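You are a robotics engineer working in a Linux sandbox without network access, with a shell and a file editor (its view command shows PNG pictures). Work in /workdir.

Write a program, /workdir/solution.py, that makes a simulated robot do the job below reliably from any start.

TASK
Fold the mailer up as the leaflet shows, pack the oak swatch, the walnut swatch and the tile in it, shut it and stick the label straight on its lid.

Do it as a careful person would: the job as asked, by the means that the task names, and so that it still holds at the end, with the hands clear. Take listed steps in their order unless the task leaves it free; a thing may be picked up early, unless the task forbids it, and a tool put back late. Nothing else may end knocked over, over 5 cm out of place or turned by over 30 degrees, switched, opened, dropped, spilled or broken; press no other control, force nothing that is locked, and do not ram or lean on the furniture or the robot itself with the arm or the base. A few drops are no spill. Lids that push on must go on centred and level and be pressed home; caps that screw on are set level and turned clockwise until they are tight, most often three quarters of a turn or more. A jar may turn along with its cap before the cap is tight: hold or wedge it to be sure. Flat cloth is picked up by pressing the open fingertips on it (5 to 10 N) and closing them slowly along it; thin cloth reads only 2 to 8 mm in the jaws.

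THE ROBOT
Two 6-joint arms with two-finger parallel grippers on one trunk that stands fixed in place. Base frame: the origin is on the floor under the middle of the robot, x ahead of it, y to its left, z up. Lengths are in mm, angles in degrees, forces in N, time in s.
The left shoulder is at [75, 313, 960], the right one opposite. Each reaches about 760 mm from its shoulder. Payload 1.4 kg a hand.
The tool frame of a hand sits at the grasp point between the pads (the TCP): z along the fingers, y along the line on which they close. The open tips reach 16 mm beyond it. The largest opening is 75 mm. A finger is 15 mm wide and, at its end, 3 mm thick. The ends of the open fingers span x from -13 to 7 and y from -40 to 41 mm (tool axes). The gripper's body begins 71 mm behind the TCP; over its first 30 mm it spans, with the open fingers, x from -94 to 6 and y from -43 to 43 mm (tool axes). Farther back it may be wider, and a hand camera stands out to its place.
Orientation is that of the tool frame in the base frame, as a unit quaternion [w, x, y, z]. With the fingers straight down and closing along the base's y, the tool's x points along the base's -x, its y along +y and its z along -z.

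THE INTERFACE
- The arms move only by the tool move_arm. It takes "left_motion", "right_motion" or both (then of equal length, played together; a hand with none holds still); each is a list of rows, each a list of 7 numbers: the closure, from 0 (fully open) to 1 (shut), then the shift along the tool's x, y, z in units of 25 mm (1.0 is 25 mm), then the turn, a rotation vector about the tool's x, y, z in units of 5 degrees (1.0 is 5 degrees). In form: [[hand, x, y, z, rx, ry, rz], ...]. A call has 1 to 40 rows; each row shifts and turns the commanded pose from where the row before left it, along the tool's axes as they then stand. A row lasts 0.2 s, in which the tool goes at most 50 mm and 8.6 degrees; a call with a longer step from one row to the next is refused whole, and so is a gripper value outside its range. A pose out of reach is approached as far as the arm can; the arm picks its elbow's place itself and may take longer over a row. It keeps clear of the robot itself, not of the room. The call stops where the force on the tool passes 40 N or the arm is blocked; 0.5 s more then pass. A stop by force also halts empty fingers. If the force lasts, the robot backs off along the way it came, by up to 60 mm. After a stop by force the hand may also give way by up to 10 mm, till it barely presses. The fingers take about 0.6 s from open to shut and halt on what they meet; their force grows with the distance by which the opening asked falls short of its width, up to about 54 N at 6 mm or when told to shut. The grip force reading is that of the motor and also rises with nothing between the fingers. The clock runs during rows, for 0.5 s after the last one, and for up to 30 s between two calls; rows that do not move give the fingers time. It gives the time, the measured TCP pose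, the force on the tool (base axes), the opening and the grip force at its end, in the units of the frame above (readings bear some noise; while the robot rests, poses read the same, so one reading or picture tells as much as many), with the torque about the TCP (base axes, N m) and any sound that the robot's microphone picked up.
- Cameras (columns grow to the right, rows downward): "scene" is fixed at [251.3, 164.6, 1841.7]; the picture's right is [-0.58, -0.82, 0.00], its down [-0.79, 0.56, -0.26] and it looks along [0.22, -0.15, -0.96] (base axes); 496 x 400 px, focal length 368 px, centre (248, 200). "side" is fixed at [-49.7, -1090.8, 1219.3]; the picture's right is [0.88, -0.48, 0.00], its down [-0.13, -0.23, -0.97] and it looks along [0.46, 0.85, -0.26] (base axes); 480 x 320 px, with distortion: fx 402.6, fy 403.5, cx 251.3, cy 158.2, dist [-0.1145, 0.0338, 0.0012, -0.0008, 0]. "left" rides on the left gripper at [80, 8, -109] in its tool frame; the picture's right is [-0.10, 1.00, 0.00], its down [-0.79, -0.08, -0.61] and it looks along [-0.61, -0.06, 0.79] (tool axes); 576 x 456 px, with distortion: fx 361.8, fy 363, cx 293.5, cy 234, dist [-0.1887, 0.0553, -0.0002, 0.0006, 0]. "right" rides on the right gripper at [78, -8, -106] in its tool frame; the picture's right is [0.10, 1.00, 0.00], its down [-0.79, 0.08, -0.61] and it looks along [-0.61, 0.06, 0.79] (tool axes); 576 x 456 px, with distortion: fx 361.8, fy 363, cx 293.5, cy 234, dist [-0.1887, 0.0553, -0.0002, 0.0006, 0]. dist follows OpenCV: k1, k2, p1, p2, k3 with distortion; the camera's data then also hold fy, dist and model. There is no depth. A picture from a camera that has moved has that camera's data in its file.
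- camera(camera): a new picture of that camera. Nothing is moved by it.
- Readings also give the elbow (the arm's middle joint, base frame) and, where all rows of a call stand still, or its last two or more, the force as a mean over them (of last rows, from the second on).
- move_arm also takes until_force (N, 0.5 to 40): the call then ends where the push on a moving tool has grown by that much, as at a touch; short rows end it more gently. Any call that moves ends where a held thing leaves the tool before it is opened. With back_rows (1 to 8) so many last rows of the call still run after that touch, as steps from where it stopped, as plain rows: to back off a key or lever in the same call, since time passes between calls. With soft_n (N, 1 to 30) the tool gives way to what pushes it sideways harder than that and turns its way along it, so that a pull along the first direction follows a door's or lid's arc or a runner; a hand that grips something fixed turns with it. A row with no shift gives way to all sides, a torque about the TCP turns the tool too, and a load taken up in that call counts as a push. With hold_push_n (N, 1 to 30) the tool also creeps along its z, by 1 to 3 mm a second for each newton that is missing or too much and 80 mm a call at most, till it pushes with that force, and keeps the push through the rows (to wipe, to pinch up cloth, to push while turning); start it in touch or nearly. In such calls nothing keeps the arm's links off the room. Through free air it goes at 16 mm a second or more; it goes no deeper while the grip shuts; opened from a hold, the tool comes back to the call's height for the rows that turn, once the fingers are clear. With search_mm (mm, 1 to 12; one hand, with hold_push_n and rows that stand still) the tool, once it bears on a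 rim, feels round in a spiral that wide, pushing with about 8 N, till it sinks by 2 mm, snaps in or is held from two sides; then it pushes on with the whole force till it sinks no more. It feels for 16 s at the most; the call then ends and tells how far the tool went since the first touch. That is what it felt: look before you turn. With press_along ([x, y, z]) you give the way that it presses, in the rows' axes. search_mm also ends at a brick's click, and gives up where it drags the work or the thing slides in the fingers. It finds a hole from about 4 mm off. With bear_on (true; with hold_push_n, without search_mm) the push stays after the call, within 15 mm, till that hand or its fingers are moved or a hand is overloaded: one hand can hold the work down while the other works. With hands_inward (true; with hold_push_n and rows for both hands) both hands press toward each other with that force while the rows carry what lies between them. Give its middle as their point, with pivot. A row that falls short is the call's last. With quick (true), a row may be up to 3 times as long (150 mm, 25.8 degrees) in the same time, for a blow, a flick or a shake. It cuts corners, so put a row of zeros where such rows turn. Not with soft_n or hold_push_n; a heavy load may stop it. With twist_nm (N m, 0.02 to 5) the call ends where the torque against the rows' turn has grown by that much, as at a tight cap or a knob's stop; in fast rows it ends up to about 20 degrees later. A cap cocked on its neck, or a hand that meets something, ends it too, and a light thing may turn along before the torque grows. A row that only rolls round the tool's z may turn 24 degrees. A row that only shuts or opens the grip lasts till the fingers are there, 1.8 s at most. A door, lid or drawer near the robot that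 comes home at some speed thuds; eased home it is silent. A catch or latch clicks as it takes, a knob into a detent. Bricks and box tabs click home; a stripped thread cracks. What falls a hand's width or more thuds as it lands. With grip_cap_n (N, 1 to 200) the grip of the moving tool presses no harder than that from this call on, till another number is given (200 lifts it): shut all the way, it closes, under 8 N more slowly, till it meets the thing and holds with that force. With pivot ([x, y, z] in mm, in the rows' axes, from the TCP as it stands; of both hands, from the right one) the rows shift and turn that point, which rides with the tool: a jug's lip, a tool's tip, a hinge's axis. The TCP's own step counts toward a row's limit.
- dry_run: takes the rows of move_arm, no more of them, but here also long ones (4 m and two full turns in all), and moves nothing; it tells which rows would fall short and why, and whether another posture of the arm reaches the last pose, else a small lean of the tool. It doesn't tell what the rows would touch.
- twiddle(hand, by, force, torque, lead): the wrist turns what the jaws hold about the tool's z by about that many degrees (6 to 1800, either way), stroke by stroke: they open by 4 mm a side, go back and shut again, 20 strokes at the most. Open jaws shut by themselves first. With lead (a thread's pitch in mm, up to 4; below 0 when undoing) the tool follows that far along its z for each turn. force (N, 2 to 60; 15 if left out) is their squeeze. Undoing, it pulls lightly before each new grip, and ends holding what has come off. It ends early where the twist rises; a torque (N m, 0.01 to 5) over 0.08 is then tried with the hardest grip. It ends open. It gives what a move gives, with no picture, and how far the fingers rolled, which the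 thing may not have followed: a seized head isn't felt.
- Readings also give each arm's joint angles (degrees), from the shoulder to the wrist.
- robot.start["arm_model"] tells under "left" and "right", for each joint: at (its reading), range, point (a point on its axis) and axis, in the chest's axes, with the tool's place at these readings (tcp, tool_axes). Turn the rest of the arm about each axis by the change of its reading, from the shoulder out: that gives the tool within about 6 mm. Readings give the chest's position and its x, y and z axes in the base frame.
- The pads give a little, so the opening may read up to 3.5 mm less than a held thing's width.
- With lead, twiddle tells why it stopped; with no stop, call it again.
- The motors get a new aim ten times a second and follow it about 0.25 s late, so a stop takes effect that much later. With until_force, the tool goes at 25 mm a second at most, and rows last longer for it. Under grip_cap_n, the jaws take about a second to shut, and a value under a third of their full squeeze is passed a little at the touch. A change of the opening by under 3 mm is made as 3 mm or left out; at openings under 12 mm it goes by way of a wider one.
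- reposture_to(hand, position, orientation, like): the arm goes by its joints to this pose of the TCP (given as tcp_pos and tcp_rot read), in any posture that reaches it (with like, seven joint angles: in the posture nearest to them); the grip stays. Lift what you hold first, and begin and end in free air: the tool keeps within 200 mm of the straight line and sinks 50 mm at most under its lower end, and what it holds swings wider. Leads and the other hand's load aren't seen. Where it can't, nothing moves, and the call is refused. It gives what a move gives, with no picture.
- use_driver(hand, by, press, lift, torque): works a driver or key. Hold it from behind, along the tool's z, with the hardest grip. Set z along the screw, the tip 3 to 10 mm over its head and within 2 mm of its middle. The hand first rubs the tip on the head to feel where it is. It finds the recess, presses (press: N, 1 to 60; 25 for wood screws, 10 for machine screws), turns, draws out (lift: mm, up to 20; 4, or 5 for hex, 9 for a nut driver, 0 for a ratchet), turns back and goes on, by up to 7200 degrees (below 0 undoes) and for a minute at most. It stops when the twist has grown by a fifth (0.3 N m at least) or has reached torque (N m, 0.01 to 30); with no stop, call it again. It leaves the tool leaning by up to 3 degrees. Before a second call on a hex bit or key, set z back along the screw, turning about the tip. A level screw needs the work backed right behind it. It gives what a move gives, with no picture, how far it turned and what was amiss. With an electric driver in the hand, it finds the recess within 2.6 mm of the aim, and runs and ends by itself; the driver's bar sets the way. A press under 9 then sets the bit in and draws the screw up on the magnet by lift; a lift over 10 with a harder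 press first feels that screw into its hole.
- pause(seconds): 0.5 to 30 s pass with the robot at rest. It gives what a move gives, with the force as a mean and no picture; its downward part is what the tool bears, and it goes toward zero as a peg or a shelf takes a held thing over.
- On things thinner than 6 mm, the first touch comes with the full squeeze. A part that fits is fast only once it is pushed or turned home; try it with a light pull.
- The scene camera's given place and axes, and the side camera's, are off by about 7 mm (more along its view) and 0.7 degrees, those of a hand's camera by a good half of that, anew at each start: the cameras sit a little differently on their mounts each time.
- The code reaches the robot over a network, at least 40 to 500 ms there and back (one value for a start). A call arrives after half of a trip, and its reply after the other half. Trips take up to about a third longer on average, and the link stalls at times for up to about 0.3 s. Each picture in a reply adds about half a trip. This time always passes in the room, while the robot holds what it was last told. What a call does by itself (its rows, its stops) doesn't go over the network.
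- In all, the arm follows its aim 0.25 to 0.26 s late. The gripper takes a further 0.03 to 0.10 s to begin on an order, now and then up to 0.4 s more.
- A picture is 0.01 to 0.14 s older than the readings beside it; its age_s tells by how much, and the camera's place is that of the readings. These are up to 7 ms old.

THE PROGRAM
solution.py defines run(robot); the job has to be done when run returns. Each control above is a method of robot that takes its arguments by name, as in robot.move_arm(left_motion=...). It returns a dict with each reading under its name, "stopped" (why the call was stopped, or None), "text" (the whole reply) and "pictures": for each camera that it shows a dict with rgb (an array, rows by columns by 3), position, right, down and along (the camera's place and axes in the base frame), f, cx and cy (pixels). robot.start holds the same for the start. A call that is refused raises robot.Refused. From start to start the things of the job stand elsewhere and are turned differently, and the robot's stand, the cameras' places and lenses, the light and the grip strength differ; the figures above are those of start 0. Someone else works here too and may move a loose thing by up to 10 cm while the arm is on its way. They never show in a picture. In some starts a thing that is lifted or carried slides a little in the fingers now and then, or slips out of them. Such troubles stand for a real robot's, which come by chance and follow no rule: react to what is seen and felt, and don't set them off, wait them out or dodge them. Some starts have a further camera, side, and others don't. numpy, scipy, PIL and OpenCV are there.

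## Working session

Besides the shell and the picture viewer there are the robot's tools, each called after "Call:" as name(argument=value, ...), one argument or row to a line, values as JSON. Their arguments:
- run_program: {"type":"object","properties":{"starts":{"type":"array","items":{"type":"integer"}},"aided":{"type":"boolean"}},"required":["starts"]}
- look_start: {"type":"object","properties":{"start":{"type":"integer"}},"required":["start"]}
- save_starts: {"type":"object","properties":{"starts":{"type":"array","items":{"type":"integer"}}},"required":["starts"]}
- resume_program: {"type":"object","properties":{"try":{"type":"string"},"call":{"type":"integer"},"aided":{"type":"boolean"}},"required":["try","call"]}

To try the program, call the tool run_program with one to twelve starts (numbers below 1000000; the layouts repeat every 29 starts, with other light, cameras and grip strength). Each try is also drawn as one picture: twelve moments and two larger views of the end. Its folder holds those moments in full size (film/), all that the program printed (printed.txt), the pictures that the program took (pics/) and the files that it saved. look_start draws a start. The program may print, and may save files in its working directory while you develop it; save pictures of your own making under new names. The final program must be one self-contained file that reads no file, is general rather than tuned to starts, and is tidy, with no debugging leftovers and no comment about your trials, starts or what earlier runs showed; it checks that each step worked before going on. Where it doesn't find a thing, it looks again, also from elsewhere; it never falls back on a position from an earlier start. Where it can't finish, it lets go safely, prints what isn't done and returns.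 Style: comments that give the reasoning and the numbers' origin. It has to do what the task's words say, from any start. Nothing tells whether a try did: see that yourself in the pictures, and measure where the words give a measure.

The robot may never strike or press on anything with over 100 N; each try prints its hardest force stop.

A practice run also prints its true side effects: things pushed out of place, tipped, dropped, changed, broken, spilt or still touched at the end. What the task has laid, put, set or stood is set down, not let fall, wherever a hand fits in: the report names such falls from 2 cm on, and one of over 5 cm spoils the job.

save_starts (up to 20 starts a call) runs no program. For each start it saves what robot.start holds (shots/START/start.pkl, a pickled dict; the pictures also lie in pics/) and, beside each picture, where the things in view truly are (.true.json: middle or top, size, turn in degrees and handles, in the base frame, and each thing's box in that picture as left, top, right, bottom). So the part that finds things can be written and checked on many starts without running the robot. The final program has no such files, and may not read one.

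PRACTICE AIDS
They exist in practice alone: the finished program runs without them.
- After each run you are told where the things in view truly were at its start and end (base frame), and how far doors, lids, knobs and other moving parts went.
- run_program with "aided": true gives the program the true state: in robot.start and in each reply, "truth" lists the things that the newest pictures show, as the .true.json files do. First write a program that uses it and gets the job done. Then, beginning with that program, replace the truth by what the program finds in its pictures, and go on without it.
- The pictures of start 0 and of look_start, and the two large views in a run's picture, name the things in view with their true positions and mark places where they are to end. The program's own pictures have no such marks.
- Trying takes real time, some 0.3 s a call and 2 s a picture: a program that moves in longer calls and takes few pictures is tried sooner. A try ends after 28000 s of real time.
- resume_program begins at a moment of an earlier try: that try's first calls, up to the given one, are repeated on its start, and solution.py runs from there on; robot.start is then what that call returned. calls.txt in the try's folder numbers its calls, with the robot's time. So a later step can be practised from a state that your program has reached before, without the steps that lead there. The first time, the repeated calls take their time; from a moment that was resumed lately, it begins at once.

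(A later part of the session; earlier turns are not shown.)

View /tmp/m3006.png

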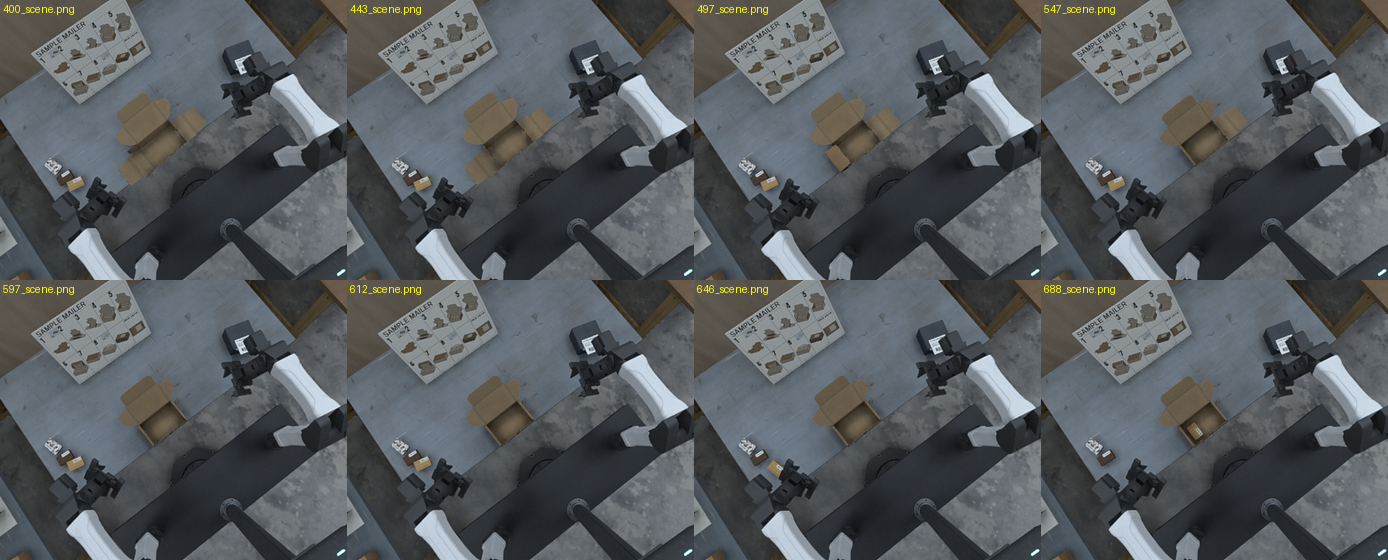

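Call:
run_program(
  starts=[3020,3021,3022,3023,3024,3025,3026,3027,3028,3010,3012,3016],
)

```text
start 3020: the program ran to its end; ended at 1991 s after 978 calls; force stops 1, the hardest at 40 N; side effects: none; picture: runs/104_start3020/film.png
truly, at the start (base frame, mm): mailer middle [488.0, -71.0, 741.0], turned 48.0 degrees; oak swatch middle [540.0, 180.0, 748.0], turned -146.0 degrees; mailer inside top [485.0, -68.0, 743.0], turned 48.0 degrees; walnut swatch middle [460.0, 264.0, 748.0], turned 175.0 degrees; tile middle [311.0, 367.0, 748.0], turned 3.0 degrees; label middle [301.0, -338.0, 815.0], turned -86.0 degrees; mailer left lid wing middle [288.0, -33.0, 741.0], turned to 0.0 degrees (shut 90.0, open 0.0); mailer left back ear middle [347.0, -99.0, 741.0], turned to 0.0 degrees (shut 90.0, open 0.0); mailer left wall top middle [382.0, -190.0, 741.0], turned to 0.0 degrees (shut 90.0, open 0.0); mailer left inner wall middle [359.0, -216.0, 741.0], turned to 0.0 degrees (shut 90.0, open 0.0); mailer left outer wall middle [405.0, -164.0, 741.0], turned to -0.0 degrees (shut 90.0, open 0.0); mailer lid middle [358.0, 45.0, 741.0], turned to -0.0 degrees (shut 90.0, open 0.0); mailer back wall middle [422.0, -12.0, 741.0], turned to -0.0 degrees (shut 90.0, open 0.0); mailer tuck flap middle [296.0, 100.0, 741.0], turned to -0.0 degrees (shut 90.0, open 0.0); label feeder middle [349.0, -335.0, 777.0], turned -86.0 degrees; mailer left front ear middle [476.0, -214.0, 741.0], turned to -0.0 degrees (shut 90.0, open 0.0)
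truly, at the end (base frame, mm): mailer middle [398.0, 23.0, 741.0], turned -88.0 degrees; oak swatch middle [393.0, 75.0, 751.0], turned -179.0 degrees; mailer inside top [402.0, 23.0, 743.0], turned -88.0 degrees; walnut swatch middle [402.0, -22.0, 751.0], turned -180.0 degrees; tile middle [398.0, 25.0, 751.0], turned 0.0 degrees; label middle [404.0, 3.0, 804.0], turned -87.0 degrees; label feeder middle [349.0, -335.0, 777.0], turned -87.0 degrees; mailer left wall top middle [395.0, 113.0, 805.0], turned to 83.0 degrees (shut 90.0, open 0.0); mailer left front ear middle [364.0, 112.0, 772.0], turned to 89.5 degrees (shut 90.0, open 0.0); mailer left outer wall middle [395.0, 116.0, 773.0], turned to 89.6 degrees (shut 90.0, open 0.0); mailer left lid wing middle [397.0, 104.0, 779.0], turned to 92.0 degrees (shut 90.0, open 0.0); mailer left inner wall middle [396.0, 109.0, 774.0], turned to 96.3 degrees (shut 90.0, open 0.0); mailer right wall top middle [401.0, -68.0, 805.0], turned to 84.3 degrees (shut 90.0, open 0.0); mailer left back ear middle [426.0, 114.0, 771.0], turned to 89.5 degrees (shut 90.0, open 0.0); mailer right front ear middle [369.0, -68.0, 772.0], turned to 89.5 degrees (shut 90.0, open 0.0); mailer right outer wall middle [401.0, -71.0, 773.0], turned to 89.6 degrees (shut 90.0, open 0.0)
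truly, parts that move: mailer left lid wing turns from 90 (shut) to 0 (open) degrees: 0 at the start, -2.1 to 159.1 on the way, 92 at the end; mailer left back ear turns from 90 (shut) to 0 (open) degrees: 0 at the start, -20.7 to 148.4 on the way, 89.5 at the end; mailer left wall top turns from 90 (shut) to 0 (open) degrees: 0 at the start, -0.3 to 98.8 on the way, 83 at the end; mailer left inner wall turns from 90 (shut) to 0 (open) degrees: 0 at the start, 0 to 109.1 on the way, 96.3 at the end; mailer left outer wall turns from 90 (shut) to 0 (open) degrees: -0 at the start, -3.5 to 90.4 on the way, 89.6 at the end; mailer lid turns from 90 (shut) to 0 (open) degrees: -0 at the start, -83.9 to 91.4 on the way, 91.2 at the end; mailer back wall turns from 90 (shut) to 0 (open) degrees: -0 at the start, -0.1 to 143.9 on the way, 91.1 at the end; mailer tuck flap turns from 90 (shut) to 0 (open) degrees: -0 at the start, -0 to 141.6 on the way, 88.4 at the end
The mailer is packed, shut and labelled.

start 3021: the program ran to its end; ended at 1917 s after 840 calls; force stops 2, the hardest at 40 N; side effects: none; picture: runs/104_start3021/film.png
truly, at the start (base frame, mm): mailer middle [451.0, 137.0, 741.0], turned -77.0 degrees; oak swatch middle [485.0, 422.0, 748.0], turned 10.0 degrees; mailer inside top [455.0, 138.0, 743.0], turned -77.0 degrees; walnut swatch middle [492.0, 577.0, 748.0], turned -60.0 degrees; tile middle [644.0, 392.0, 748.0], turned -66.0 degrees; label middle [578.0, -208.0, 815.0], turned -95.0 degrees; mailer left front ear middle [340.0, 229.0, 741.0], turned to -0.0 degrees (shut 90.0, open 0.0); mailer right front ear middle [393.0, 5.0, 741.0], turned to -0.0 degrees (shut 90.0, open 0.0); mailer left inner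 wall middle [406.0, 326.0, 741.0], turned to 0.0 degrees (shut 90.0, open 0.0); mailer left wall top middle [414.0, 292.0, 741.0], turned to 0.0 degrees (shut 90.0, open 0.0); mailer left outer wall middle [422.0, 258.0, 741.0], turned to -0.0 degrees (shut 90.0, open 0.0); mailer front wall middle [365.0, 117.0, 741.0], turned to -0.0 degrees (shut 90.0, open 0.0); mailer right outer wall middle [479.0, 15.0, 741.0], turned to -0.0 degrees (shut 90.0, open 0.0); mailer right wall top middle [487.0, -19.0, 741.0], turned to 0.0 degrees (shut 90.0, open 0.0); mailer right inner wall middle [495.0, -52.0, 741.0], turned to 0.0 degrees (shut 90.0, open 0.0); mailer left back ear middle [509.0, 268.0, 741.0], turned to 0.0 degrees (shut 90.0, open 0.0)
truly, at the end (base frame, mm): mailer middle [390.0, 17.0, 741.0], turned -85.0 degrees; oak swatch middle [389.0, 67.0, 751.0], turned 3.0 degrees; mailer inside top [393.0, 17.0, 743.0], turned -85.0 degrees; walnut swatch middle [392.0, -27.0, 751.0], turned -177.0 degrees; tile middle [392.0, 19.0, 751.0], turned 3.0 degrees; label middle [389.0, -5.0, 804.0], turned -84.0 degrees; mailer left wall top middle [381.0, 107.0, 805.0], turned to 81.9 degrees (shut 90.0, open 0.0); mailer right wall top middle [398.0, -73.0, 804.0], turned to 91.3 degrees (shut 90.0, open 0.0); mailer left outer wall middle [381.0, 110.0, 773.0], turned to 89.6 degrees (shut 90.0, open 0.0); mailer left front ear middle [350.0, 104.0, 772.0], turned to 89.5 degrees (shut 90.0, open 0.0); mailer left lid wing middle [383.0, 97.0, 779.0], turned to 93.3 degrees (shut 90.0, open 0.0); mailer left inner wall middle [382.0, 103.0, 774.0], turned to 97.4 degrees (shut 90.0, open 0.0); mailer right front ear middle [366.0, -76.0, 772.0], turned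 to 89.5 degrees (shut 90.0, open 0.0); mailer left back ear middle [412.0, 109.0, 771.0], turned to 89.5 degrees (shut 90.0, open 0.0); mailer right outer wall middle [398.0, -76.0, 773.0], turned to 89.6 degrees (shut 90.0, open 0.0); mailer right lid wing middle [398.0, -64.0, 779.0], turned to 92.9 degrees (shut 90.0, open 0.0)
truly, parts that move: mailer left front ear turns from 90 (shut) to 0 (open) degrees: -0 at the start, -27.9 to 148.4 on the way, 89.5 at the end; mailer right front ear turns from 90 (shut) to 0 (open) degrees: -0 at the start, -27.9 to 148.1 on the way, 89.5 at the end; mailer left inner wall turns from 90 (shut) to 0 (open) degrees: 0 at the start, 0 to 110.3 on the way, 97.4 at the end; mailer left wall top turns from 90 (shut) to 0 (open) degrees: 0 at the start, -0.4 to 99.2 on the way, 81.9 at the end; mailer left outer wall turns from 90 (shut) to 0 (open) degrees: -0 at the start, -8.8 to 90.4 on the way, 89.6 at the end; mailer front wall turns from 90 (shut) to 0 (open) degrees: -0 at the start, -0 to 146.6 on the way, 89.3 at the end; mailer right outer wall turns from 90 (shut) to 0 (open) degrees: -0 at the start, -8.1 to 90.4 on the way, 89.6 at the end; mailer right wall top turns from 90 (shut) to 0 (open) degrees: 0 at the start, -0.4 to 99.5 on the way, 91.3 at the end
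Trying to set the tile aside: the tile has been moved.
The mailer is packed, shut and labelled.

start 3022: the program ran to its end; ended at 1893 s after 817 calls; force stops 0; side effects: none; picture: runs/104_start3022/film.png
truly, at the start (base frame, mm): mailer middle [353.0, -87.0, 741.0], turned -90.0 degrees; oak swatch middle [472.0, 144.0, 748.0], turned 164.0 degrees; mailer inside top [357.0, -87.0, 743.0], turned -90.0 degrees; walnut swatch middle [390.0, 321.0, 748.0], turned 22.0 degrees; tile middle [452.0, 429.0, 748.0], turned 110.0 degrees; label middle [459.0, -435.0, 815.0], turned -99.0 degrees; mailer front wall middle [265.0, -87.0, 741.0], turned to 0.0 degrees (shut 90.0, open 0.0); mailer right front ear middle [267.0, -202.0, 741.0], turned to -0.0 degrees (shut 90.0, open 0.0); mailer right outer wall middle [353.0, -212.0, 741.0], turned to -0.0 degrees (shut 90.0, open 0.0); mailer right wall top middle [353.0, -247.0, 741.0], turned to 0.0 degrees (shut 90.0, open 0.0); mailer back wall middle [441.0, -87.0, 741.0], turned to -0.0 degrees (shut 90.0, open 0.0); mailer left inner wall middle [352.0, 107.0, 741.0], turned to 0.0 degrees (shut 90.0, open 0.0); mailer left wall top middle [352.0, 73.0, 741.0], turned to 0.0 degrees (shut 90.0, open 0.0); mailer right back ear middle [440.0, -202.0, 741.0], turned to 0.0 degrees (shut 90.0, open 0.0); mailer left front ear middle [265.0, 27.0, 741.0], turned to -0.0 degrees (shut 90.0, open 0.0); mailer right inner wall middle [354.0, -281.0, 741.0], turned to 0.0 degrees (shut 90.0, open 0.0)
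truly, at the end (base frame, mm): mailer middle [397.0, 9.0, 741.0], turned -90.0 degrees; oak swatch middle [402.0, 62.0, 751.0], turned 179.0 degrees; mailer inside top [401.0, 9.0, 743.0], turned -90.0 degrees; walnut swatch middle [393.0, -36.0, 751.0], turned -1.0 degrees; tile middle [400.0, 11.0, 751.0], turned -178.0 degrees; label middle [396.0, -7.0, 804.0], turned -89.0 degrees; mailer left wall top middle [397.0, 99.0, 805.0], turned to 84.6 degrees (shut 90.0, open 0.0); mailer left front ear middle [365.0, 99.0, 772.0], turned to 89.5 degrees (shut 90.0, open 0.0); mailer right wall top middle [398.0, -81.0, 805.0], turned to 84.3 degrees (shut 90.0, open 0.0); mailer left outer wall middle [397.0, 103.0, 773.0], turned to 89.6 degrees (shut 90.0, open 0.0); mailer left inner wall middle [397.0, 95.0, 774.0], turned to 94.7 degrees (shut 90.0, open 0.0); mailer left lid wing middle [398.0, 90.0, 779.0], turned to 93.2 degrees (shut 90.0, open 0.0); mailer left back ear middle [428.0, 99.0, 771.0], turned to 89.5 degrees (shut 90.0, open 0.0); mailer right front ear middle [366.0, -81.0, 772.0], turned to 89.5 degrees (shut 90.0, open 0.0); mailer right outer wall middle [398.0, -84.0, 773.0], turned to 89.6 degrees (shut 90.0, open 0.0); mailer right inner wall middle [398.0, -77.0, 774.0], turned to 95.0 degrees (shut 90.0, open 0.0)
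truly, parts that move: mailer front wall turns from 90 (shut) to 0 (open) degrees: 0 at the start, 0 to 145.4 on the way, 89.3 at the end; mailer right front ear turns from 90 (shut) to 0 (open) degrees: -0 at the start, -24.9 to 149.7 on the way, 89.5 at the end; mailer right outer wall turns from 90 (shut) to 0 (open) degrees: -0 at the start, -5.9 to 90.4 on the way, 89.6 at the end; mailer right wall top turns from 90 (shut) to 0 (open) degrees: 0 at the start, -0.4 to 99.4 on the way, 84.3 at the end; mailer back wall turns from 90 (shut) to 0 (open) degrees: -0 at the start, -0.1 to 145.9 on the way, 91.1 at the end; mailer left inner wall turns from 90 (shut) to 0 (open) degrees: 0 at the start, 0 to 109.6 on the way, 94.7 at the end; mailer left wall top turns from 90 (shut) to 0 (open) degrees: 0 at the start, -0.4 to 98.8 on the way, 84.6 at the end; mailer right back ear turns from 90 (shut) to 0 (open) degrees: 0 at the start, -13.6 to 147.6 on the way, 89.5 at the end
The mailer is packed, shut and labelled.

start 3023: the program ran to its end; ended at 996 s after 470 calls; force stops 2, the hardest at 40 N; side effects: fs box right side is still touched; picture: runs/104_start3023/film.png
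truly, at the start (base frame, mm): mailer middle [376.0, -58.0, 741.0], turned -121.0 degrees; oak swatch middle [353.0, 210.0, 748.0], turned 81.0 degrees; mailer inside top [379.0, -60.0, 743.0], turned -121.0 degrees; walnut swatch middle [332.0, 355.0, 748.0], turned -31.0 degrees; tile middle [530.0, 293.0, 748.0], turned 12.0 degrees; label middle [475.0, -475.0, 815.0], turned -83.0 degrees; mailer left front ear middle [361.0, 85.0, 741.0], turned to -0.0 degrees (shut 90.0, open 0.0); mailer left inner wall middle [476.0, 108.0, 741.0], turned to 0.0 degrees (shut 90.0, open 0.0); mailer left wall top middle [458.0, 79.0, 741.0], turned to 0.0 degrees (shut 90.0, open 0.0); mailer left outer wall middle [440.0, 49.0, 741.0], turned to -0.0 degrees (shut 90.0, open 0.0); mailer front wall middle [301.0, -13.0, 741.0], turned to 0.0 degrees (shut 90.0, open 0.0); mailer left back ear middle [509.0, -4.0, 741.0], turned to 0.0 degrees (shut 90.0, open 0.0); mailer right inner wall middle [276.0, -224.0, 741.0], turned to 0.0 degrees (shut 90.0, open 0.0); label feeder middle [523.0, -469.0, 777.0], turned -83.0 degrees; mailer right wall top middle [293.0, -195.0, 741.0], turned to 0.0 degrees (shut 90.0, open 0.0); mailer back wall middle [451.0, -104.0, 741.0], turned to -0.0 degrees (shut 90.0, open 0.0)
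truly, at the end (base frame, mm): mailer middle [248.0, 192.0, 768.0], turned -111.0 degrees; oak swatch middle [347.0, 465.0, 748.0], turned -150.0 degrees; mailer inside top [252.0, 190.0, 767.0], turned -111.0 degrees; walnut swatch middle [454.0, 468.0, 748.0], turned 22.0 degrees; tile middle [574.0, 382.0, 748.0], turned 9.0 degrees; label middle [475.0, -475.0, 815.0], turned -83.0 degrees; mailer left inner wall middle [315.0, 279.0, 828.0], turned to 71.8 degrees (shut 90.0, open 0.0); mailer left wall top middle [318.0, 307.0, 814.0], turned to 32.3 degrees (shut 90.0, open 0.0); mailer left front ear middle [265.0, 283.0, 814.0], turned to 86.5 degrees (shut 90.0, open 0.0); mailer left outer wall middle [299.0, 293.0, 789.0], turned to 51.8 degrees (shut 90.0, open 0.0); mailer right front ear middle [200.0, 114.0, 814.0], turned to 89.9 degrees (shut 90.0, open 0.0); mailer left back ear middle [332.0, 258.0, 780.0], turned to 85.6 degrees (shut 90.0, open 0.0); mailer front wall middle [211.0, 206.0, 823.0], turned to 81.3 degrees (shut 90.0, open 0.0); mailer right back ear middle [266.0, 87.0, 781.0], turned to 85.3 degrees (shut 90.0, open 0.0); mailer right lid wing middle [351.0, 40.0, 779.0], turned to -0.9 degrees (shut 90.0, open 0.0); mailer left lid wing middle [426.0, 237.0, 778.0], turned to -1.3 degrees (shut 90.0, open 0.0)
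truly, parts that move: mailer left front ear turns from 90 (shut) to 0 (open) degrees: -0 at the start, -23.8 to 146.6 on the way, 86.5 at the end; mailer left inner wall turns from 90 (shut) to 0 (open) degrees: 0 at the start, -0.3 to 124 on the way, 71.8 at the end; mailer left wall top turns from 90 (shut) to 0 (open) degrees: 0 at the start, -1 to 61.2 on the way, 32.3 at the end; mailer left outer wall turns from 90 (shut) to 0 (open) degrees: -0 at the start, -12.2 to 90.6 on the way, 51.8 at the end; mailer front wall turns from 90 (shut) to 0 (open) degrees: 0 at the start, 0 to 145 on the way, 81.3 at the end; mailer left back ear turns from 90 (shut) to 0 (open) degrees: 0 at the start, -15.1 to 148.7 on the way, 85.6 at the end; mailer right inner wall turns from 90 (shut) to 0 (open) degrees: 0 at the start, 0 to 2.8 on the way, 0.3 at the end; mailer right wall top turns from 90 (shut) to 0 (open) degrees: 0 at the start, -0.3 to 1.7 on the way, -0.3 at the end
Giving up: the mailer doesn't lie on its floor, or can't be made out.
Not done: fold in the right ears; roll up the left side wall; roll up the right side wall; pack the oak swatch; pack the walnut swatch; pack the tile; fold in the tuck flap; shut the lid; lay the label on the lid; press the label on

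start 3024: the program ran to its end; ended at 2050 s after 864 calls; force stops 0; side effects: none; picture: runs/104_start3024/film.png
truly, at the start (base frame, mm): mailer middle [418.0, -44.0, 741.0], turned 106.0 degrees; oak swatch middle [356.0, 430.0, 748.0], turned 83.0 degrees; mailer inside top [414.0, -45.0, 743.0], turned 106.0 degrees; walnut swatch middle [443.0, 360.0, 748.0], turned -114.0 degrees; tile middle [631.0, 408.0, 748.0], turned 109.0 degrees; label middle [540.0, -312.0, 815.0], turned -86.0 degrees; mailer right inner wall middle [364.0, 143.0, 741.0], turned to 0.0 degrees (shut 90.0, open 0.0); mailer left lid wing middle [279.0, -193.0, 741.0], turned to 0.0 degrees (shut 90.0, open 0.0); mailer right wall top middle [374.0, 110.0, 741.0], turned to 0.0 degrees (shut 90.0, open 0.0); mailer left back ear middle [366.0, -178.0, 741.0], turned to 0.0 degrees (shut 90.0, open 0.0); mailer right outer wall middle [383.0, 76.0, 741.0], turned to -0.0 degrees (shut 90.0, open 0.0); mailer left inner wall middle [472.0, -230.0, 741.0], turned to 0.0 degrees (shut 90.0, open 0.0); mailer right back ear middle [303.0, 43.0, 741.0], turned to 0.0 degrees (shut 90.0, open 0.0); mailer left wall top middle [462.0, -198.0, 741.0], turned to 0.0 degrees (shut 90.0, open 0.0); mailer right front ear middle [469.0, 91.0, 741.0], turned to -0.0 degrees (shut 90.0, open 0.0); label feeder middle [588.0, -309.0, 777.0], turned -86.0 degrees
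truly, at the end (base frame, mm): mailer middle [381.0, -7.0, 741.0], turned -86.0 degrees; oak swatch middle [386.0, 43.0, 751.0], turned 1.0 degrees; mailer inside top [385.0, -7.0, 743.0], turned -86.0 degrees; walnut swatch middle [384.0, -49.0, 751.0], turned -178.0 degrees; tile middle [384.0, -3.0, 751.0], turned -178.0 degrees; label middle [384.0, -28.0, 804.0], turned -86.0 degrees; mailer right wall top middle [388.0, -97.0, 804.0], turned to 91.1 degrees (shut 90.0, open 0.0); mailer left wall top middle [375.0, 83.0, 804.0], turned to 91.9 degrees (shut 90.0, open 0.0); mailer right front ear middle [357.0, -99.0, 772.0], turned to 89.5 degrees (shut 90.0, open 0.0); mailer right outer wall middle [389.0, -100.0, 773.0], turned to 89.6 degrees (shut 90.0, open 0.0); mailer left outer wall middle [374.0, 86.0, 773.0], turned to 89.6 degrees (shut 90.0, open 0.0); mailer right lid wing middle [389.0, -87.0, 779.0], turned to 92.7 degrees (shut 90.0, open 0.0); mailer left front ear middle [343.0, 81.0, 772.0], turned to 89.5 degrees (shut 90.0, open 0.0); mailer right inner wall middle [388.0, -93.0, 773.0], turned to 88.3 degrees (shut 90.0, open 0.0); mailer left lid wing middle [376.0, 74.0, 779.0], turned to 93.6 degrees (shut 90.0, open 0.0); mailer left inner wall middle [375.0, 79.0, 773.0], turned to 87.5 degrees (shut 90.0, open 0.0)
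truly, parts that move: mailer right inner wall turns from 90 (shut) to 0 (open) degrees: 0 at the start, 0 to 105.5 on the way, 88.3 at the end; mailer left lid wing turns from 90 (shut) to 0 (open) degrees: 0 at the start, -1.9 to 157.9 on the way, 93.6 at the end; mailer right wall top turns from 90 (shut) to 0 (open) degrees: 0 at the start, -0.4 to 99.5 on the way, 91.1 at the end; mailer left back ear turns from 90 (shut) to 0 (open) degrees: 0 at the start, -25.3 to 148.1 on the way, 89.5 at the end; mailer right outer wall turns from 90 (shut) to 0 (open) degrees: -0 at the start, -8.5 to 90.4 on the way, 89.6 at the end; mailer left inner wall turns from 90 (shut) to 0 (open) degrees: 0 at the start, 0 to 110.1 on the way, 87.5 at the end; mailer right back ear turns from 90 (shut) to 0 (open) degrees: 0 at the start, -13.7 to 147.6 on the way, 89.5 at the end; mailer left wall top turns from 90 (shut) to 0 (open) degrees: 0 at the start, -0.4 to 98.2 on the way, 91.9 at the end
The mailer is packed, shut and labelled.

start 3025: the program ran to its end; ended at 2331 s after 902 calls; force stops 2, the hardest at 40 N; side effects: none; picture: runs/104_start3025/film.png
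truly, at the start (base frame, mm): mailer middle [488.0, -27.0, 741.0], turned -120.0 degrees; oak swatch middle [575.0, 254.0, 748.0], turned 124.0 degrees; mailer inside top [491.0, -29.0, 743.0], turned -120.0 degrees; walnut swatch middle [573.0, 358.0, 748.0], turned 172.0 degrees; tile middle [481.0, 295.0, 748.0], turned -107.0 degrees; label middle [529.0, -373.0, 815.0], turned -91.0 degrees; mailer right front ear middle [355.0, -83.0, 741.0], turned to -0.0 degrees (shut 90.0, open 0.0); mailer right outer wall middle [425.0, -135.0, 741.0], turned to -0.0 degrees (shut 90.0, open 0.0); mailer right wall top middle [408.0, -165.0, 741.0], turned to 0.0 degrees (shut 90.0, open 0.0); mailer right inner wall middle [390.0, -195.0, 741.0], turned to 0.0 degrees (shut 90.0, open 0.0); mailer front wall middle [412.0, 17.0, 741.0], turned to 0.0 degrees (shut 90.0, open 0.0); mailer left front ear middle [471.0, 116.0, 741.0], turned to -0.0 degrees (shut 90.0, open 0.0); mailer right back ear middle [505.0, -170.0, 741.0], turned to 0.0 degrees (shut 90.0, open 0.0); mailer back wall middle [564.0, -71.0, 741.0], turned to -0.0 degrees (shut 90.0, open 0.0); mailer left wall top middle [568.0, 111.0, 741.0], turned to 0.0 degrees (shut 90.0, open 0.0); mailer left inner wall middle [585.0, 141.0, 741.0], turned to 0.0 degrees (shut 90.0, open 0.0)
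truly, at the end (base frame, mm): mailer middle [412.0, 14.0, 741.0], turned -90.0 degrees; oak swatch middle [413.0, 63.0, 751.0], turned 176.0 degrees; mailer inside top [416.0, 14.0, 743.0], turned -90.0 degrees; walnut swatch middle [411.0, -34.0, 751.0], turned 178.0 degrees; tile middle [414.0, 13.0, 751.0], turned 178.0 degrees; label middle [411.0, -5.0, 804.0], turned -90.0 degrees; mailer left wall top middle [412.0, 104.0, 805.0], turned to 87.8 degrees (shut 90.0, open 0.0); mailer left front ear middle [380.0, 104.0, 772.0], turned to 89.5 degrees (shut 90.0, open 0.0); mailer left outer wall middle [412.0, 107.0, 773.0], turned to 89.6 degrees (shut 90.0, open 0.0); mailer right wall top middle [412.0, -76.0, 804.0], turned to 90.6 degrees (shut 90.0, open 0.0); mailer left lid wing middle [413.0, 94.0, 779.0], turned to 93.3 degrees (shut 90.0, open 0.0); mailer left inner wall middle [412.0, 100.0, 774.0], turned to 91.6 degrees (shut 90.0, open 0.0); mailer left back ear middle [442.0, 104.0, 771.0], turned to 89.5 degrees (shut 90.0, open 0.0); mailer right front ear middle [381.0, -77.0, 772.0], turned to 89.5 degrees (shut 90.0, open 0.0); mailer right outer wall middle [412.0, -80.0, 773.0], turned to 89.6 degrees (shut 90.0, open 0.0); mailer right inner wall middle [412.0, -73.0, 773.0], turned to 88.8 degrees (shut 90.0, open 0.0)
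truly, parts that move: mailer right front ear turns from 90 (shut) to 0 (open) degrees: -0 at the start, -19.3 to 148.3 on the way, 89.5 at the end; mailer right outer wall turns from 90 (shut) to 0 (open) degrees: -0 at the start, -6.7 to 90.4 on the way, 89.6 at the end; mailer right wall top turns from 90 (shut) to 0 (open) degrees: 0 at the start, -0.9 to 99.3 on the way, 90.6 at the end; mailer right inner wall turns from 90 (shut) to 0 (open) degrees: 0 at the start, 0 to 99.2 on the way, 88.8 at the end; mailer front wall turns from 90 (shut) to 0 (open) degrees: 0 at the start, 0 to 143.4 on the way, 89.3 at the end; mailer left front ear turns from 90 (shut) to 0 (open) degrees: -0 at the start, -19.3 to 147.2 on the way, 89.5 at the end; mailer right back ear turns from 90 (shut) to 0 (open) degrees: 0 at the start, -11.8 to 148.5 on the way, 89.5 at the end; mailer back wall turns from 90 (shut) to 0 (open) degrees: -0 at the start, -0.1 to 143.4 on the way, 91.1 at the end
The mailer is packed, shut and labelled.

start 3026: the program ran to its end; ended at 2453 s after 1028 calls; force stops 6, the hardest at 43 N; side effects: none; picture: runs/104_start3026/film.png
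truly, at the start (base frame, mm): mailer middle [475.0, -44.0, 741.0], turned -124.0 degrees; oak swatch middle [687.0, 201.0, 748.0], turned 2.0 degrees; mailer inside top [478.0, -47.0, 743.0], turned -124.0 degrees; walnut swatch middle [526.0, 241.0, 748.0], turned 177.0 degrees; tile middle [435.0, 189.0, 748.0], turned -83.0 degrees; label middle [541.0, -441.0, 815.0], turned -106.0 degrees; mailer left front ear middle [466.0, 99.0, 741.0], turned to -0.0 degrees (shut 90.0, open 0.0); mailer front wall middle [402.0, 4.0, 741.0], turned to 0.0 degrees (shut 90.0, open 0.0); mailer right front ear middle [339.0, -92.0, 741.0], turned to -0.0 degrees (shut 90.0, open 0.0); mailer left outer wall middle [544.0, 60.0, 741.0], turned to -0.0 degrees (shut 90.0, open 0.0); mailer left wall top middle [563.0, 89.0, 741.0], turned to 0.0 degrees (shut 90.0, open 0.0); mailer right wall top middle [386.0, -177.0, 741.0], turned to 0.0 degrees (shut 90.0, open 0.0); mailer right inner wall middle [367.0, -206.0, 741.0], turned to 0.0 degrees (shut 90.0, open 0.0); mailer right outer wall middle [405.0, -148.0, 741.0], turned to -0.0 degrees (shut 90.0, open 0.0); mailer left inner wall middle [582.0, 117.0, 741.0], turned to 0.0 degrees (shut 90.0, open 0.0); mailer right back ear middle [483.0, -188.0, 741.0], turned to 0.0 degrees (shut 90.0, open 0.0)
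truly, at the end (base frame, mm): mailer middle [377.0, 12.0, 741.0], turned -91.0 degrees; oak swatch middle [376.0, 62.0, 751.0], turned -1.0 degrees; mailer inside top [381.0, 12.0, 743.0], turned -91.0 degrees; walnut swatch middle [373.0, -34.0, 751.0], turned 178.0 degrees; tile middle [380.0, 11.0, 751.0], turned -2.0 degrees; label middle [376.0, -7.0, 804.0], turned -91.0 degrees; mailer left wall top middle [378.0, 102.0, 805.0], turned to 82.3 degrees (shut 90.0, open 0.0); mailer right wall top middle [375.0, -78.0, 805.0], turned to 89.0 degrees (shut 90.0, open 0.0); mailer left front ear middle [346.0, 103.0, 772.0], turned to 89.5 degrees (shut 90.0, open 0.0); mailer left outer wall middle [378.0, 106.0, 773.0], turned to 89.6 degrees (shut 90.0, open 0.0); mailer left lid wing middle [379.0, 93.0, 779.0], turned to 92.5 degrees (shut 90.0, open 0.0); mailer left inner wall middle [378.0, 99.0, 774.0], turned to 97.0 degrees (shut 90.0, open 0.0); mailer left back ear middle [409.0, 102.0, 771.0], turned to 89.5 degrees (shut 90.0, open 0.0); mailer right outer wall middle [375.0, -81.0, 773.0], turned to 89.6 degrees (shut 90.0, open 0.0); mailer right front ear middle [343.0, -77.0, 772.0], turned to 89.5 degrees (shut 90.0, open 0.0); mailer right lid wing middle [376.0, -69.0, 779.0], turned to 92.8 degrees (shut 90.0, open 0.0)
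truly, parts that move: mailer left front ear turns from 90 (shut) to 0 (open) degrees: -0 at the start, -21.7 to 147.7 on the way, 89.5 at the end; mailer front wall turns from 90 (shut) to 0 (open) degrees: 0 at the start, 0 to 144.3 on the way, 89.4 at the end; mailer right front ear turns from 90 (shut) to 0 (open) degrees: -0 at the start, -21.7 to 148.4 on the way, 89.5 at the end; mailer left outer wall turns from 90 (shut) to 0 (open) degrees: -0 at the start, -4.8 to 90.4 on the way, 89.6 at the end; mailer left wall top turns from 90 (shut) to 0 (open) degrees: 0 at the start, -0.4 to 98.8 on the way, 82.3 at the end; mailer right wall top turns from 90 (shut) to 0 (open) degrees: 0 at the start, -0.4 to 99.3 on the way, 89 at the end; mailer right inner wall turns from 90 (shut) to 0 (open) degrees: 0 at the start, 0 to 103.5 on the way, 90.3 at the end; mailer right outer wall turns from 90 (shut) to 0 (open) degrees: -0 at the start, -39.8 to 90.4 on the way, 89.6 at the end
The mailer is packed, shut and labelled.

start 3027: the program ran to its end; ended at 1845 s after 893 calls; force stops 2, the hardest at 40 N; side effects: none; picture: runs/104_start3027/film.png
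truly, at the start (base frame, mm): mailer middle [397.0, -58.0, 741.0], turned -65.0 degrees; oak swatch middle [281.0, 397.0, 748.0], turned 9.0 degrees; mailer inside top [401.0, -56.0, 743.0], turned -65.0 degrees; walnut swatch middle [418.0, 168.0, 748.0], turned 130.0 degrees; tile middle [325.0, 249.0, 748.0], turned 89.0 degrees; label middle [475.0, -320.0, 815.0], turned -110.0 degrees; mailer left inner wall middle [316.0, 119.0, 741.0], turned to 0.0 degrees (shut 90.0, open 0.0); mailer left wall top middle [330.0, 87.0, 741.0], turned to 0.0 degrees (shut 90.0, open 0.0); mailer left back ear middle [428.0, 83.0, 741.0], turned to 0.0 degrees (shut 90.0, open 0.0); mailer left outer wall middle [345.0, 56.0, 741.0], turned to -0.0 degrees (shut 90.0, open 0.0); mailer left lid wing middle [512.0, 110.0, 741.0], turned to 0.0 degrees (shut 90.0, open 0.0); mailer left front ear middle [270.0, 11.0, 741.0], turned to -0.0 degrees (shut 90.0, open 0.0); mailer back wall middle [477.0, -21.0, 741.0], turned to -0.0 degrees (shut 90.0, open 0.0); label feeder middle [520.0, -336.0, 777.0], turned -110.0 degrees; mailer lid middle [556.0, 15.0, 741.0], turned to -0.0 degrees (shut 90.0, open 0.0); mailer right front ear middle [366.0, -199.0, 741.0], turned to -0.0 degrees (shut 90.0, open 0.0)
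truly, at the end (base frame, mm): mailer middle [387.0, 18.0, 741.0], turned -88.0 degrees; oak swatch middle [385.0, 69.0, 751.0], turned 1.0 degrees; mailer inside top [391.0, 18.0, 743.0], turned -88.0 degrees; walnut swatch middle [395.0, -29.0, 751.0], turned -179.0 degrees; tile middle [394.0, 17.0, 751.0], turned -179.0 degrees; label middle [387.0, -3.0, 804.0], turned -89.0 degrees; mailer left wall top middle [383.0, 108.0, 804.0], turned to 90.6 degrees (shut 90.0, open 0.0); mailer left front ear middle [352.0, 107.0, 772.0], turned to 89.5 degrees (shut 90.0, open 0.0); mailer left outer wall middle [383.0, 112.0, 773.0], turned to 89.6 degrees (shut 90.0, open 0.0); mailer left lid wing middle [385.0, 100.0, 779.0], turned to 89.1 degrees (shut 90.0, open 0.0); mailer left inner wall middle [384.0, 104.0, 773.0], turned to 88.8 degrees (shut 90.0, open 0.0); mailer right wall top middle [390.0, -72.0, 805.0], turned to 88.1 degrees (shut 90.0, open 0.0); mailer left back ear middle [414.0, 109.0, 771.0], turned to 89.5 degrees (shut 90.0, open 0.0); label feeder middle [520.0, -336.0, 777.0], turned -110.0 degrees; mailer right front ear middle [359.0, -73.0, 772.0], turned to 89.5 degrees (shut 90.0, open 0.0); mailer right outer wall middle [391.0, -75.0, 773.0], turned to 89.6 degrees (shut 90.0, open 0.0)
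truly, parts that move: mailer left inner wall turns from 90 (shut) to 0 (open) degrees: 0 at the start, 0 to 107.6 on the way, 88.8 at the end; mailer left wall top turns from 90 (shut) to 0 (open) degrees: 0 at the start, -0.4 to 99.2 on the way, 90.6 at the end; mailer left back ear turns from 90 (shut) to 0 (open) degrees: 0 at the start, -24 to 148.4 on the way, 89.5 at the end; mailer left outer wall turns from 90 (shut) to 0 (open) degrees: -0 at the start, -4.3 to 90.4 on the way, 89.6 at the end; mailer left lid wing turns from 90 (shut) to 0 (open) degrees: 0 at the start, -1.7 to 157 on the way, 89.1 at the end; mailer left front ear turns from 90 (shut) to 0 (open) degrees: -0 at the start, -27.9 to 148.4 on the way, 89.5 at the end; mailer back wall turns from 90 (shut) to 0 (open) degrees: -0 at the start, -0 to 145.1 on the way, 91.2 at the end; mailer lid turns from 90 (shut) to 0 (open) degrees: -0 at the start, -84.2 to 91.3 on the way, 91.1 at the end
Trying to pack the walnut swatch: the walnut swatch has been moved.
The mailer is packed, shut and labelled.

start 3028: the program ran to its end; ended at 1968 s after 893 calls; force stops 0; side effects: none; picture: runs/104_start3028/film.png
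truly, at the start (base frame, mm): mailer middle [493.0, 40.0, 741.0], turned 1.0 degrees; oak swatch middle [464.0, 446.0, 748.0], turned -60.0 degrees; mailer inside top [493.0, 44.0, 743.0], turned 1.0 degrees; walnut swatch middle [648.0, 288.0, 748.0], turned 157.0 degrees; tile middle [624.0, 455.0, 748.0], turned -147.0 degrees; label middle [414.0, -345.0, 815.0], turned -112.0 degrees; label feeder middle [458.0, -363.0, 777.0], turned -112.0 degrees; mailer left lid wing middle [386.0, 213.0, 741.0], turned to 0.0 degrees (shut 90.0, open 0.0); mailer tuck flap middle [490.0, 297.0, 741.0], turned to -0.0 degrees (shut 90.0, open 0.0); mailer lid middle [491.0, 214.0, 741.0], turned to -0.0 degrees (shut 90.0, open 0.0); mailer left back ear middle [377.0, 125.0, 741.0], turned to 0.0 degrees (shut 90.0, open 0.0); mailer back wall middle [492.0, 128.0, 741.0], turned to -0.0 degrees (shut 90.0, open 0.0); mailer right lid wing middle [596.0, 216.0, 741.0], turned to 0.0 degrees (shut 90.0, open 0.0); mailer left outer wall middle [368.0, 38.0, 741.0], turned to -0.0 degrees (shut 90.0, open 0.0); mailer left wall top middle [334.0, 37.0, 741.0], turned to -0.0 degrees (shut 90.0, open 0.0); mailer left inner wall middle [299.0, 37.0, 741.0], turned to -0.0 degrees (shut 90.0, open 0.0)
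truly, at the end (base frame, mm): mailer middle [387.0, 23.0, 741.0], turned -87.0 degrees; oak swatch middle [381.0, 73.0, 751.0], turned 3.0 degrees; mailer inside top [391.0, 23.0, 743.0], turned -87.0 degrees; walnut swatch middle [383.0, -23.0, 751.0], turned -178.0 degrees; tile middle [387.0, 24.0, 751.0], turned -178.0 degrees; label middle [385.0, 1.0, 804.0], turned -86.0 degrees; mailer left wall top middle [382.0, 113.0, 805.0], turned to 84.7 degrees (shut 90.0, open 0.0); label feeder middle [458.0, -363.0, 777.0], turned -111.0 degrees; mailer left front ear middle [350.0, 111.0, 772.0], turned to 89.5 degrees (shut 90.0, open 0.0); mailer left outer wall middle [382.0, 116.0, 773.0], turned to 89.6 degrees (shut 90.0, open 0.0); mailer left lid wing middle [383.0, 104.0, 779.0], turned to 92.4 degrees (shut 90.0, open 0.0); mailer left inner wall middle [382.0, 109.0, 774.0], turned to 94.6 degrees (shut 90.0, open 0.0); mailer right wall top middle [392.0, -68.0, 805.0], turned to 86.9 degrees (shut 90.0, open 0.0); mailer left back ear middle [413.0, 114.0, 771.0], turned to 89.5 degrees (shut 90.0, open 0.0); mailer right front ear middle [360.0, -69.0, 772.0], turned to 89.5 degrees (shut 90.0, open 0.0); mailer right outer wall middle [392.0, -71.0, 773.0], turned to 89.6 degrees (shut 90.0, open 0.0)
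truly, parts that move: mailer left lid wing turns from 90 (shut) to 0 (open) degrees: 0 at the start, -1.9 to 158.6 on the way, 92.4 at the end; mailer tuck flap turns from 90 (shut) to 0 (open) degrees: -0 at the start, -0 to 144.5 on the way, 88.4 at the end; mailer lid turns from 90 (shut) to 0 (open) degrees: -0 at the start, -83.5 to 91.4 on the way, 91.2 at the end; mailer left back ear turns from 90 (shut) to 0 (open) degrees: 0 at the start, -21.7 to 148.3 on the way, 89.5 at the end; mailer back wall turns from 90 (shut) to 0 (open) degrees: -0 at the start, -0.1 to 144.3 on the way, 91.2 at the end; mailer right lid wing turns from 90 (shut) to 0 (open) degrees: 0 at the start, -2.3 to 154.4 on the way, 91.4 at the end; mailer left outer wall turns from 90 (shut) to 0 (open) degrees: -0 at the start, -6.4 to 90.4 on the way, 89.6 at the end; mailer left wall top turns from 90 (shut) to 0 (open) degrees: -0 at the start, -0.4 to 98.4 on the way, 84.7 at the end
Trying to pack the oak swatch: the left hand was stopped: stopped in row 5 (left hand): the arm was blocked; the commanded pose is now the measured one.
The mailer is packed, shut and labelled.

start 3010: the program ran to its end; ended at 2065 s after 897 calls; force stops 0; side effects: none; picture: runs/104_start3010/film.png
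truly, at the start (base frame, mm): mailer middle [458.0, -124.0, 741.0], turned 7.0 degrees; oak swatch middle [354.0, 212.0, 748.0], turned 62.0 degrees; mailer inside top [458.0, -120.0, 743.0], turned 7.0 degrees; walnut swatch middle [540.0, 224.0, 748.0], turned 103.0 degrees; tile middle [403.0, 331.0, 748.0], turned -85.0 degrees; label middle [330.0, -382.0, 815.0], turned -90.0 degrees; mailer left inner wall middle [266.0, -149.0, 741.0], turned to -0.0 degrees (shut 90.0, open 0.0); mailer left wall top middle [300.0, -145.0, 741.0], turned to -0.0 degrees (shut 90.0, open 0.0); mailer left outer wall middle [334.0, -140.0, 741.0], turned to -0.0 degrees (shut 90.0, open 0.0); mailer left back ear middle [333.0, -53.0, 741.0], turned to 0.0 degrees (shut 90.0, open 0.0); mailer left lid wing middle [331.0, 36.0, 741.0], turned to 0.0 degrees (shut 90.0, open 0.0); mailer tuck flap middle [425.0, 131.0, 741.0], turned to -0.0 degrees (shut 90.0, open 0.0); mailer left front ear middle [356.0, -225.0, 741.0], turned to -0.0 degrees (shut 90.0, open 0.0); mailer lid middle [436.0, 49.0, 741.0], turned to -0.0 degrees (shut 90.0, open 0.0); mailer back wall middle [447.0, -37.0, 741.0], turned to -0.0 degrees (shut 90.0, open 0.0); mailer front wall middle [470.0, -211.0, 741.0], turned to 0.0 degrees (shut 90.0, open 0.0)
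truly, at the end (base frame, mm): mailer middle [394.0, 18.0, 741.0], turned -91.0 degrees; oak swatch middle [392.0, 67.0, 751.0], turned 2.0 degrees; mailer inside top [398.0, 18.0, 743.0], turned -91.0 degrees; walnut swatch middle [394.0, -29.0, 751.0], turned 178.0 degrees; tile middle [393.0, 21.0, 751.0], turned -178.0 degrees; label middle [392.0, -4.0, 804.0], turned -91.0 degrees; label feeder middle [378.0, -382.0, 777.0], turned -90.0 degrees; mailer left wall top middle [395.0, 108.0, 804.0], turned to 91.0 degrees (shut 90.0, open 0.0); mailer right wall top middle [393.0, -72.0, 805.0], turned to 84.0 degrees (shut 90.0, open 0.0); mailer left front ear middle [363.0, 108.0, 772.0], turned to 89.5 degrees (shut 90.0, open 0.0); mailer left outer wall middle [395.0, 111.0, 773.0], turned to 89.6 degrees (shut 90.0, open 0.0); mailer left lid wing middle [395.0, 98.0, 779.0], turned to 93.9 degrees (shut 90.0, open 0.0); mailer left inner wall middle [395.0, 104.0, 773.0], turned to 88.3 degrees (shut 90.0, open 0.0); mailer left back ear middle [426.0, 107.0, 771.0], turned to 89.5 degrees (shut 90.0, open 0.0); mailer right front ear middle [361.0, -72.0, 772.0], turned to 89.5 degrees (shut 90.0, open 0.0); mailer right outer wall middle [393.0, -76.0, 773.0], turned to 89.6 degrees (shut 90.0, open 0.0)
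truly, parts that move: mailer left inner wall turns from 90 (shut) to 0 (open) degrees: -0 at the start, -0 to 101 on the way, 88.3 at the end; mailer left wall top turns from 90 (shut) to 0 (open) degrees: -0 at the start, -0.4 to 98.9 on the way, 91 at the end; mailer left outer wall turns from 90 (shut) to 0 (open) degrees: -0 at the start, -5.2 to 90.4 on the way, 89.6 at the end; mailer left back ear turns from 90 (shut) to 0 (open) degrees: 0 at the start, -27.9 to 149.4 on the way, 89.5 at the end; mailer left lid wing turns from 90 (shut) to 0 (open) degrees: 0 at the start, -2 to 158.3 on the way, 93.9 at the end; mailer tuck flap turns from 90 (shut) to 0 (open) degrees: -0 at the start, -0 to 140.2 on the way, 88.7 at the end; mailer left front ear turns from 90 (shut) to 0 (open) degrees: -0 at the start, -20.8 to 148.7 on the way, 89.5 at the end; mailer lid turns from 90 (shut) to 0 (open) degrees: -0 at the start, -86.5 to 91.4 on the way, 90.9 at the end
The mailer is packed, shut and labelled.

start 3012: the program ran to its end; ended at 1982 s after 948 calls; force stops 1, the hardest at 40 N; side effects: none; picture: runs/104_start3012/film.png
truly, at the start (base frame, mm): mailer middle [403.0, 66.0, 741.0], turned -112.0 degrees; oak swatch middle [319.0, 370.0, 748.0], turned 15.0 degrees; mailer inside top [407.0, 64.0, 743.0], turned -112.0 degrees; walnut swatch middle [493.0, 365.0, 748.0], turned -89.0 degrees; tile middle [608.0, 337.0, 748.0], turned 166.0 degrees; label middle [382.0, -307.0, 815.0], turned -120.0 degrees; mailer right front ear middle [280.0, -8.0, 741.0], turned to -0.0 degrees (shut 90.0, open 0.0); mailer right wall top middle [343.0, -82.0, 741.0], turned to 0.0 degrees (shut 90.0, open 0.0); mailer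 right outer wall middle [356.0, -50.0, 741.0], turned to -0.0 degrees (shut 90.0, open 0.0); mailer right inner wall middle [330.0, -114.0, 741.0], turned to 0.0 degrees (shut 90.0, open 0.0); mailer front wall middle [322.0, 99.0, 741.0], turned to 0.0 degrees (shut 90.0, open 0.0); mailer left front ear middle [367.0, 205.0, 741.0], turned to -0.0 degrees (shut 90.0, open 0.0); mailer right back ear middle [440.0, -73.0, 741.0], turned to 0.0 degrees (shut 90.0, open 0.0); mailer back wall middle [485.0, 33.0, 741.0], turned to -0.0 degrees (shut 90.0, open 0.0); mailer left wall top middle [464.0, 214.0, 741.0], turned to 0.0 degrees (shut 90.0, open 0.0); mailer left outer wall middle [451.0, 182.0, 741.0], turned to -0.0 degrees (shut 90.0, open 0.0)
truly, at the end (base frame, mm): mailer middle [387.0, 19.0, 741.0], turned -89.0 degrees; oak swatch middle [385.0, 69.0, 751.0], turned -3.0 degrees; mailer inside top [391.0, 20.0, 743.0], turned -89.0 degrees; walnut swatch middle [381.0, -23.0, 751.0], turned 179.0 degrees; tile middle [384.0, 23.0, 751.0], turned 179.0 degrees; label middle [400.0, -9.0, 804.0], turned -89.0 degrees; label feeder middle [424.0, -331.0, 777.0], turned -120.0 degrees; mailer left wall top middle [385.0, 110.0, 805.0], turned to 82.4 degrees (shut 90.0, open 0.0); mailer left front ear middle [353.0, 109.0, 772.0], turned to 89.5 degrees (shut 90.0, open 0.0); mailer left outer wall middle [385.0, 113.0, 773.0], turned to 89.6 degrees (shut 90.0, open 0.0); mailer left lid wing middle [386.0, 100.0, 779.0], turned to 92.7 degrees (shut 90.0, open 0.0); mailer left inner wall middle [385.0, 106.0, 774.0], turned to 96.8 degrees (shut 90.0, open 0.0); mailer right wall top middle [389.0, -71.0, 805.0], turned to 88.2 degrees (shut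 90.0, open 0.0); mailer left back ear middle [416.0, 110.0, 771.0], turned to 89.5 degrees (shut 90.0, open 0.0); mailer right front ear middle [357.0, -71.0, 772.0], turned to 89.5 degrees (shut 90.0, open 0.0); mailer right outer wall middle [389.0, -74.0, 773.0], turned to 89.6 degrees (shut 90.0, open 0.0)
truly, parts that move: mailer right front ear turns from 90 (shut) to 0 (open) degrees: -0 at the start, -26.6 to 148.8 on the way, 89.5 at the end; mailer right wall top turns from 90 (shut) to 0 (open) degrees: 0 at the start, -0.4 to 98.7 on the way, 88.2 at the end; mailer right outer wall turns from 90 (shut) to 0 (open) degrees: -0 at the start, -6.7 to 90.4 on the way, 89.6 at the end; mailer right inner wall turns from 90 (shut) to 0 (open) degrees: 0 at the start, 0 to 103.9 on the way, 91.2 at the end; mailer front wall turns from 90 (shut) to 0 (open) degrees: 0 at the start, 0 to 146 on the way, 89.3 at the end; mailer left front ear turns from 90 (shut) to 0 (open) degrees: -0 at the start, -26.6 to 150 on the way, 89.5 at the end; mailer right back ear turns from 90 (shut) to 0 (open) degrees: 0 at the start, -13.1 to 149.1 on the way, 89.5 at the end; mailer back wall turns from 90 (shut) to 0 (open) degrees: -0 at the start, -0.2 to 147 on the way, 91.1 at the end
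The mailer is packed, shut and labelled.

start 3016: the program ran to its end; ended at 1933 s after 856 calls; force stops 1, the hardest at 40 N; side effects: none; picture: runs/104_start3016/film.png
truly, at the start (base frame, mm): mailer middle [438.0, -3.0, 741.0], turned -88.0 degrees; oak swatch middle [640.0, 194.0, 748.0], turned 129.0 degrees; mailer inside top [442.0, -2.0, 743.0], turned -88.0 degrees; walnut swatch middle [683.0, 360.0, 748.0], turned 10.0 degrees; tile middle [446.0, 298.0, 748.0], turned 61.0 degrees; label middle [642.0, -330.0, 815.0], turned -105.0 degrees; mailer front wall middle [350.0, -5.0, 741.0], turned to -0.0 degrees (shut 90.0, open 0.0); mailer right front ear middle [355.0, -120.0, 741.0], turned to -0.0 degrees (shut 90.0, open 0.0); mailer left front ear middle [348.0, 110.0, 741.0], turned to -0.0 degrees (shut 90.0, open 0.0); mailer left inner wall middle [432.0, 192.0, 741.0], turned to 0.0 degrees (shut 90.0, open 0.0); mailer left wall top middle [433.0, 157.0, 741.0], turned to 0.0 degrees (shut 90.0, open 0.0); mailer right outer wall middle [442.0, -127.0, 741.0], turned to -0.0 degrees (shut 90.0, open 0.0); mailer left outer wall middle [434.0, 122.0, 741.0], turned to -0.0 degrees (shut 90.0, open 0.0); mailer right wall top middle [443.0, -162.0, 741.0], turned to 0.0 degrees (shut 90.0, open 0.0); mailer right inner wall middle [444.0, -197.0, 741.0], turned to 0.0 degrees (shut 90.0, open 0.0); mailer left back ear middle [521.0, 115.0, 741.0], turned to 0.0 degrees (shut 90.0, open 0.0)
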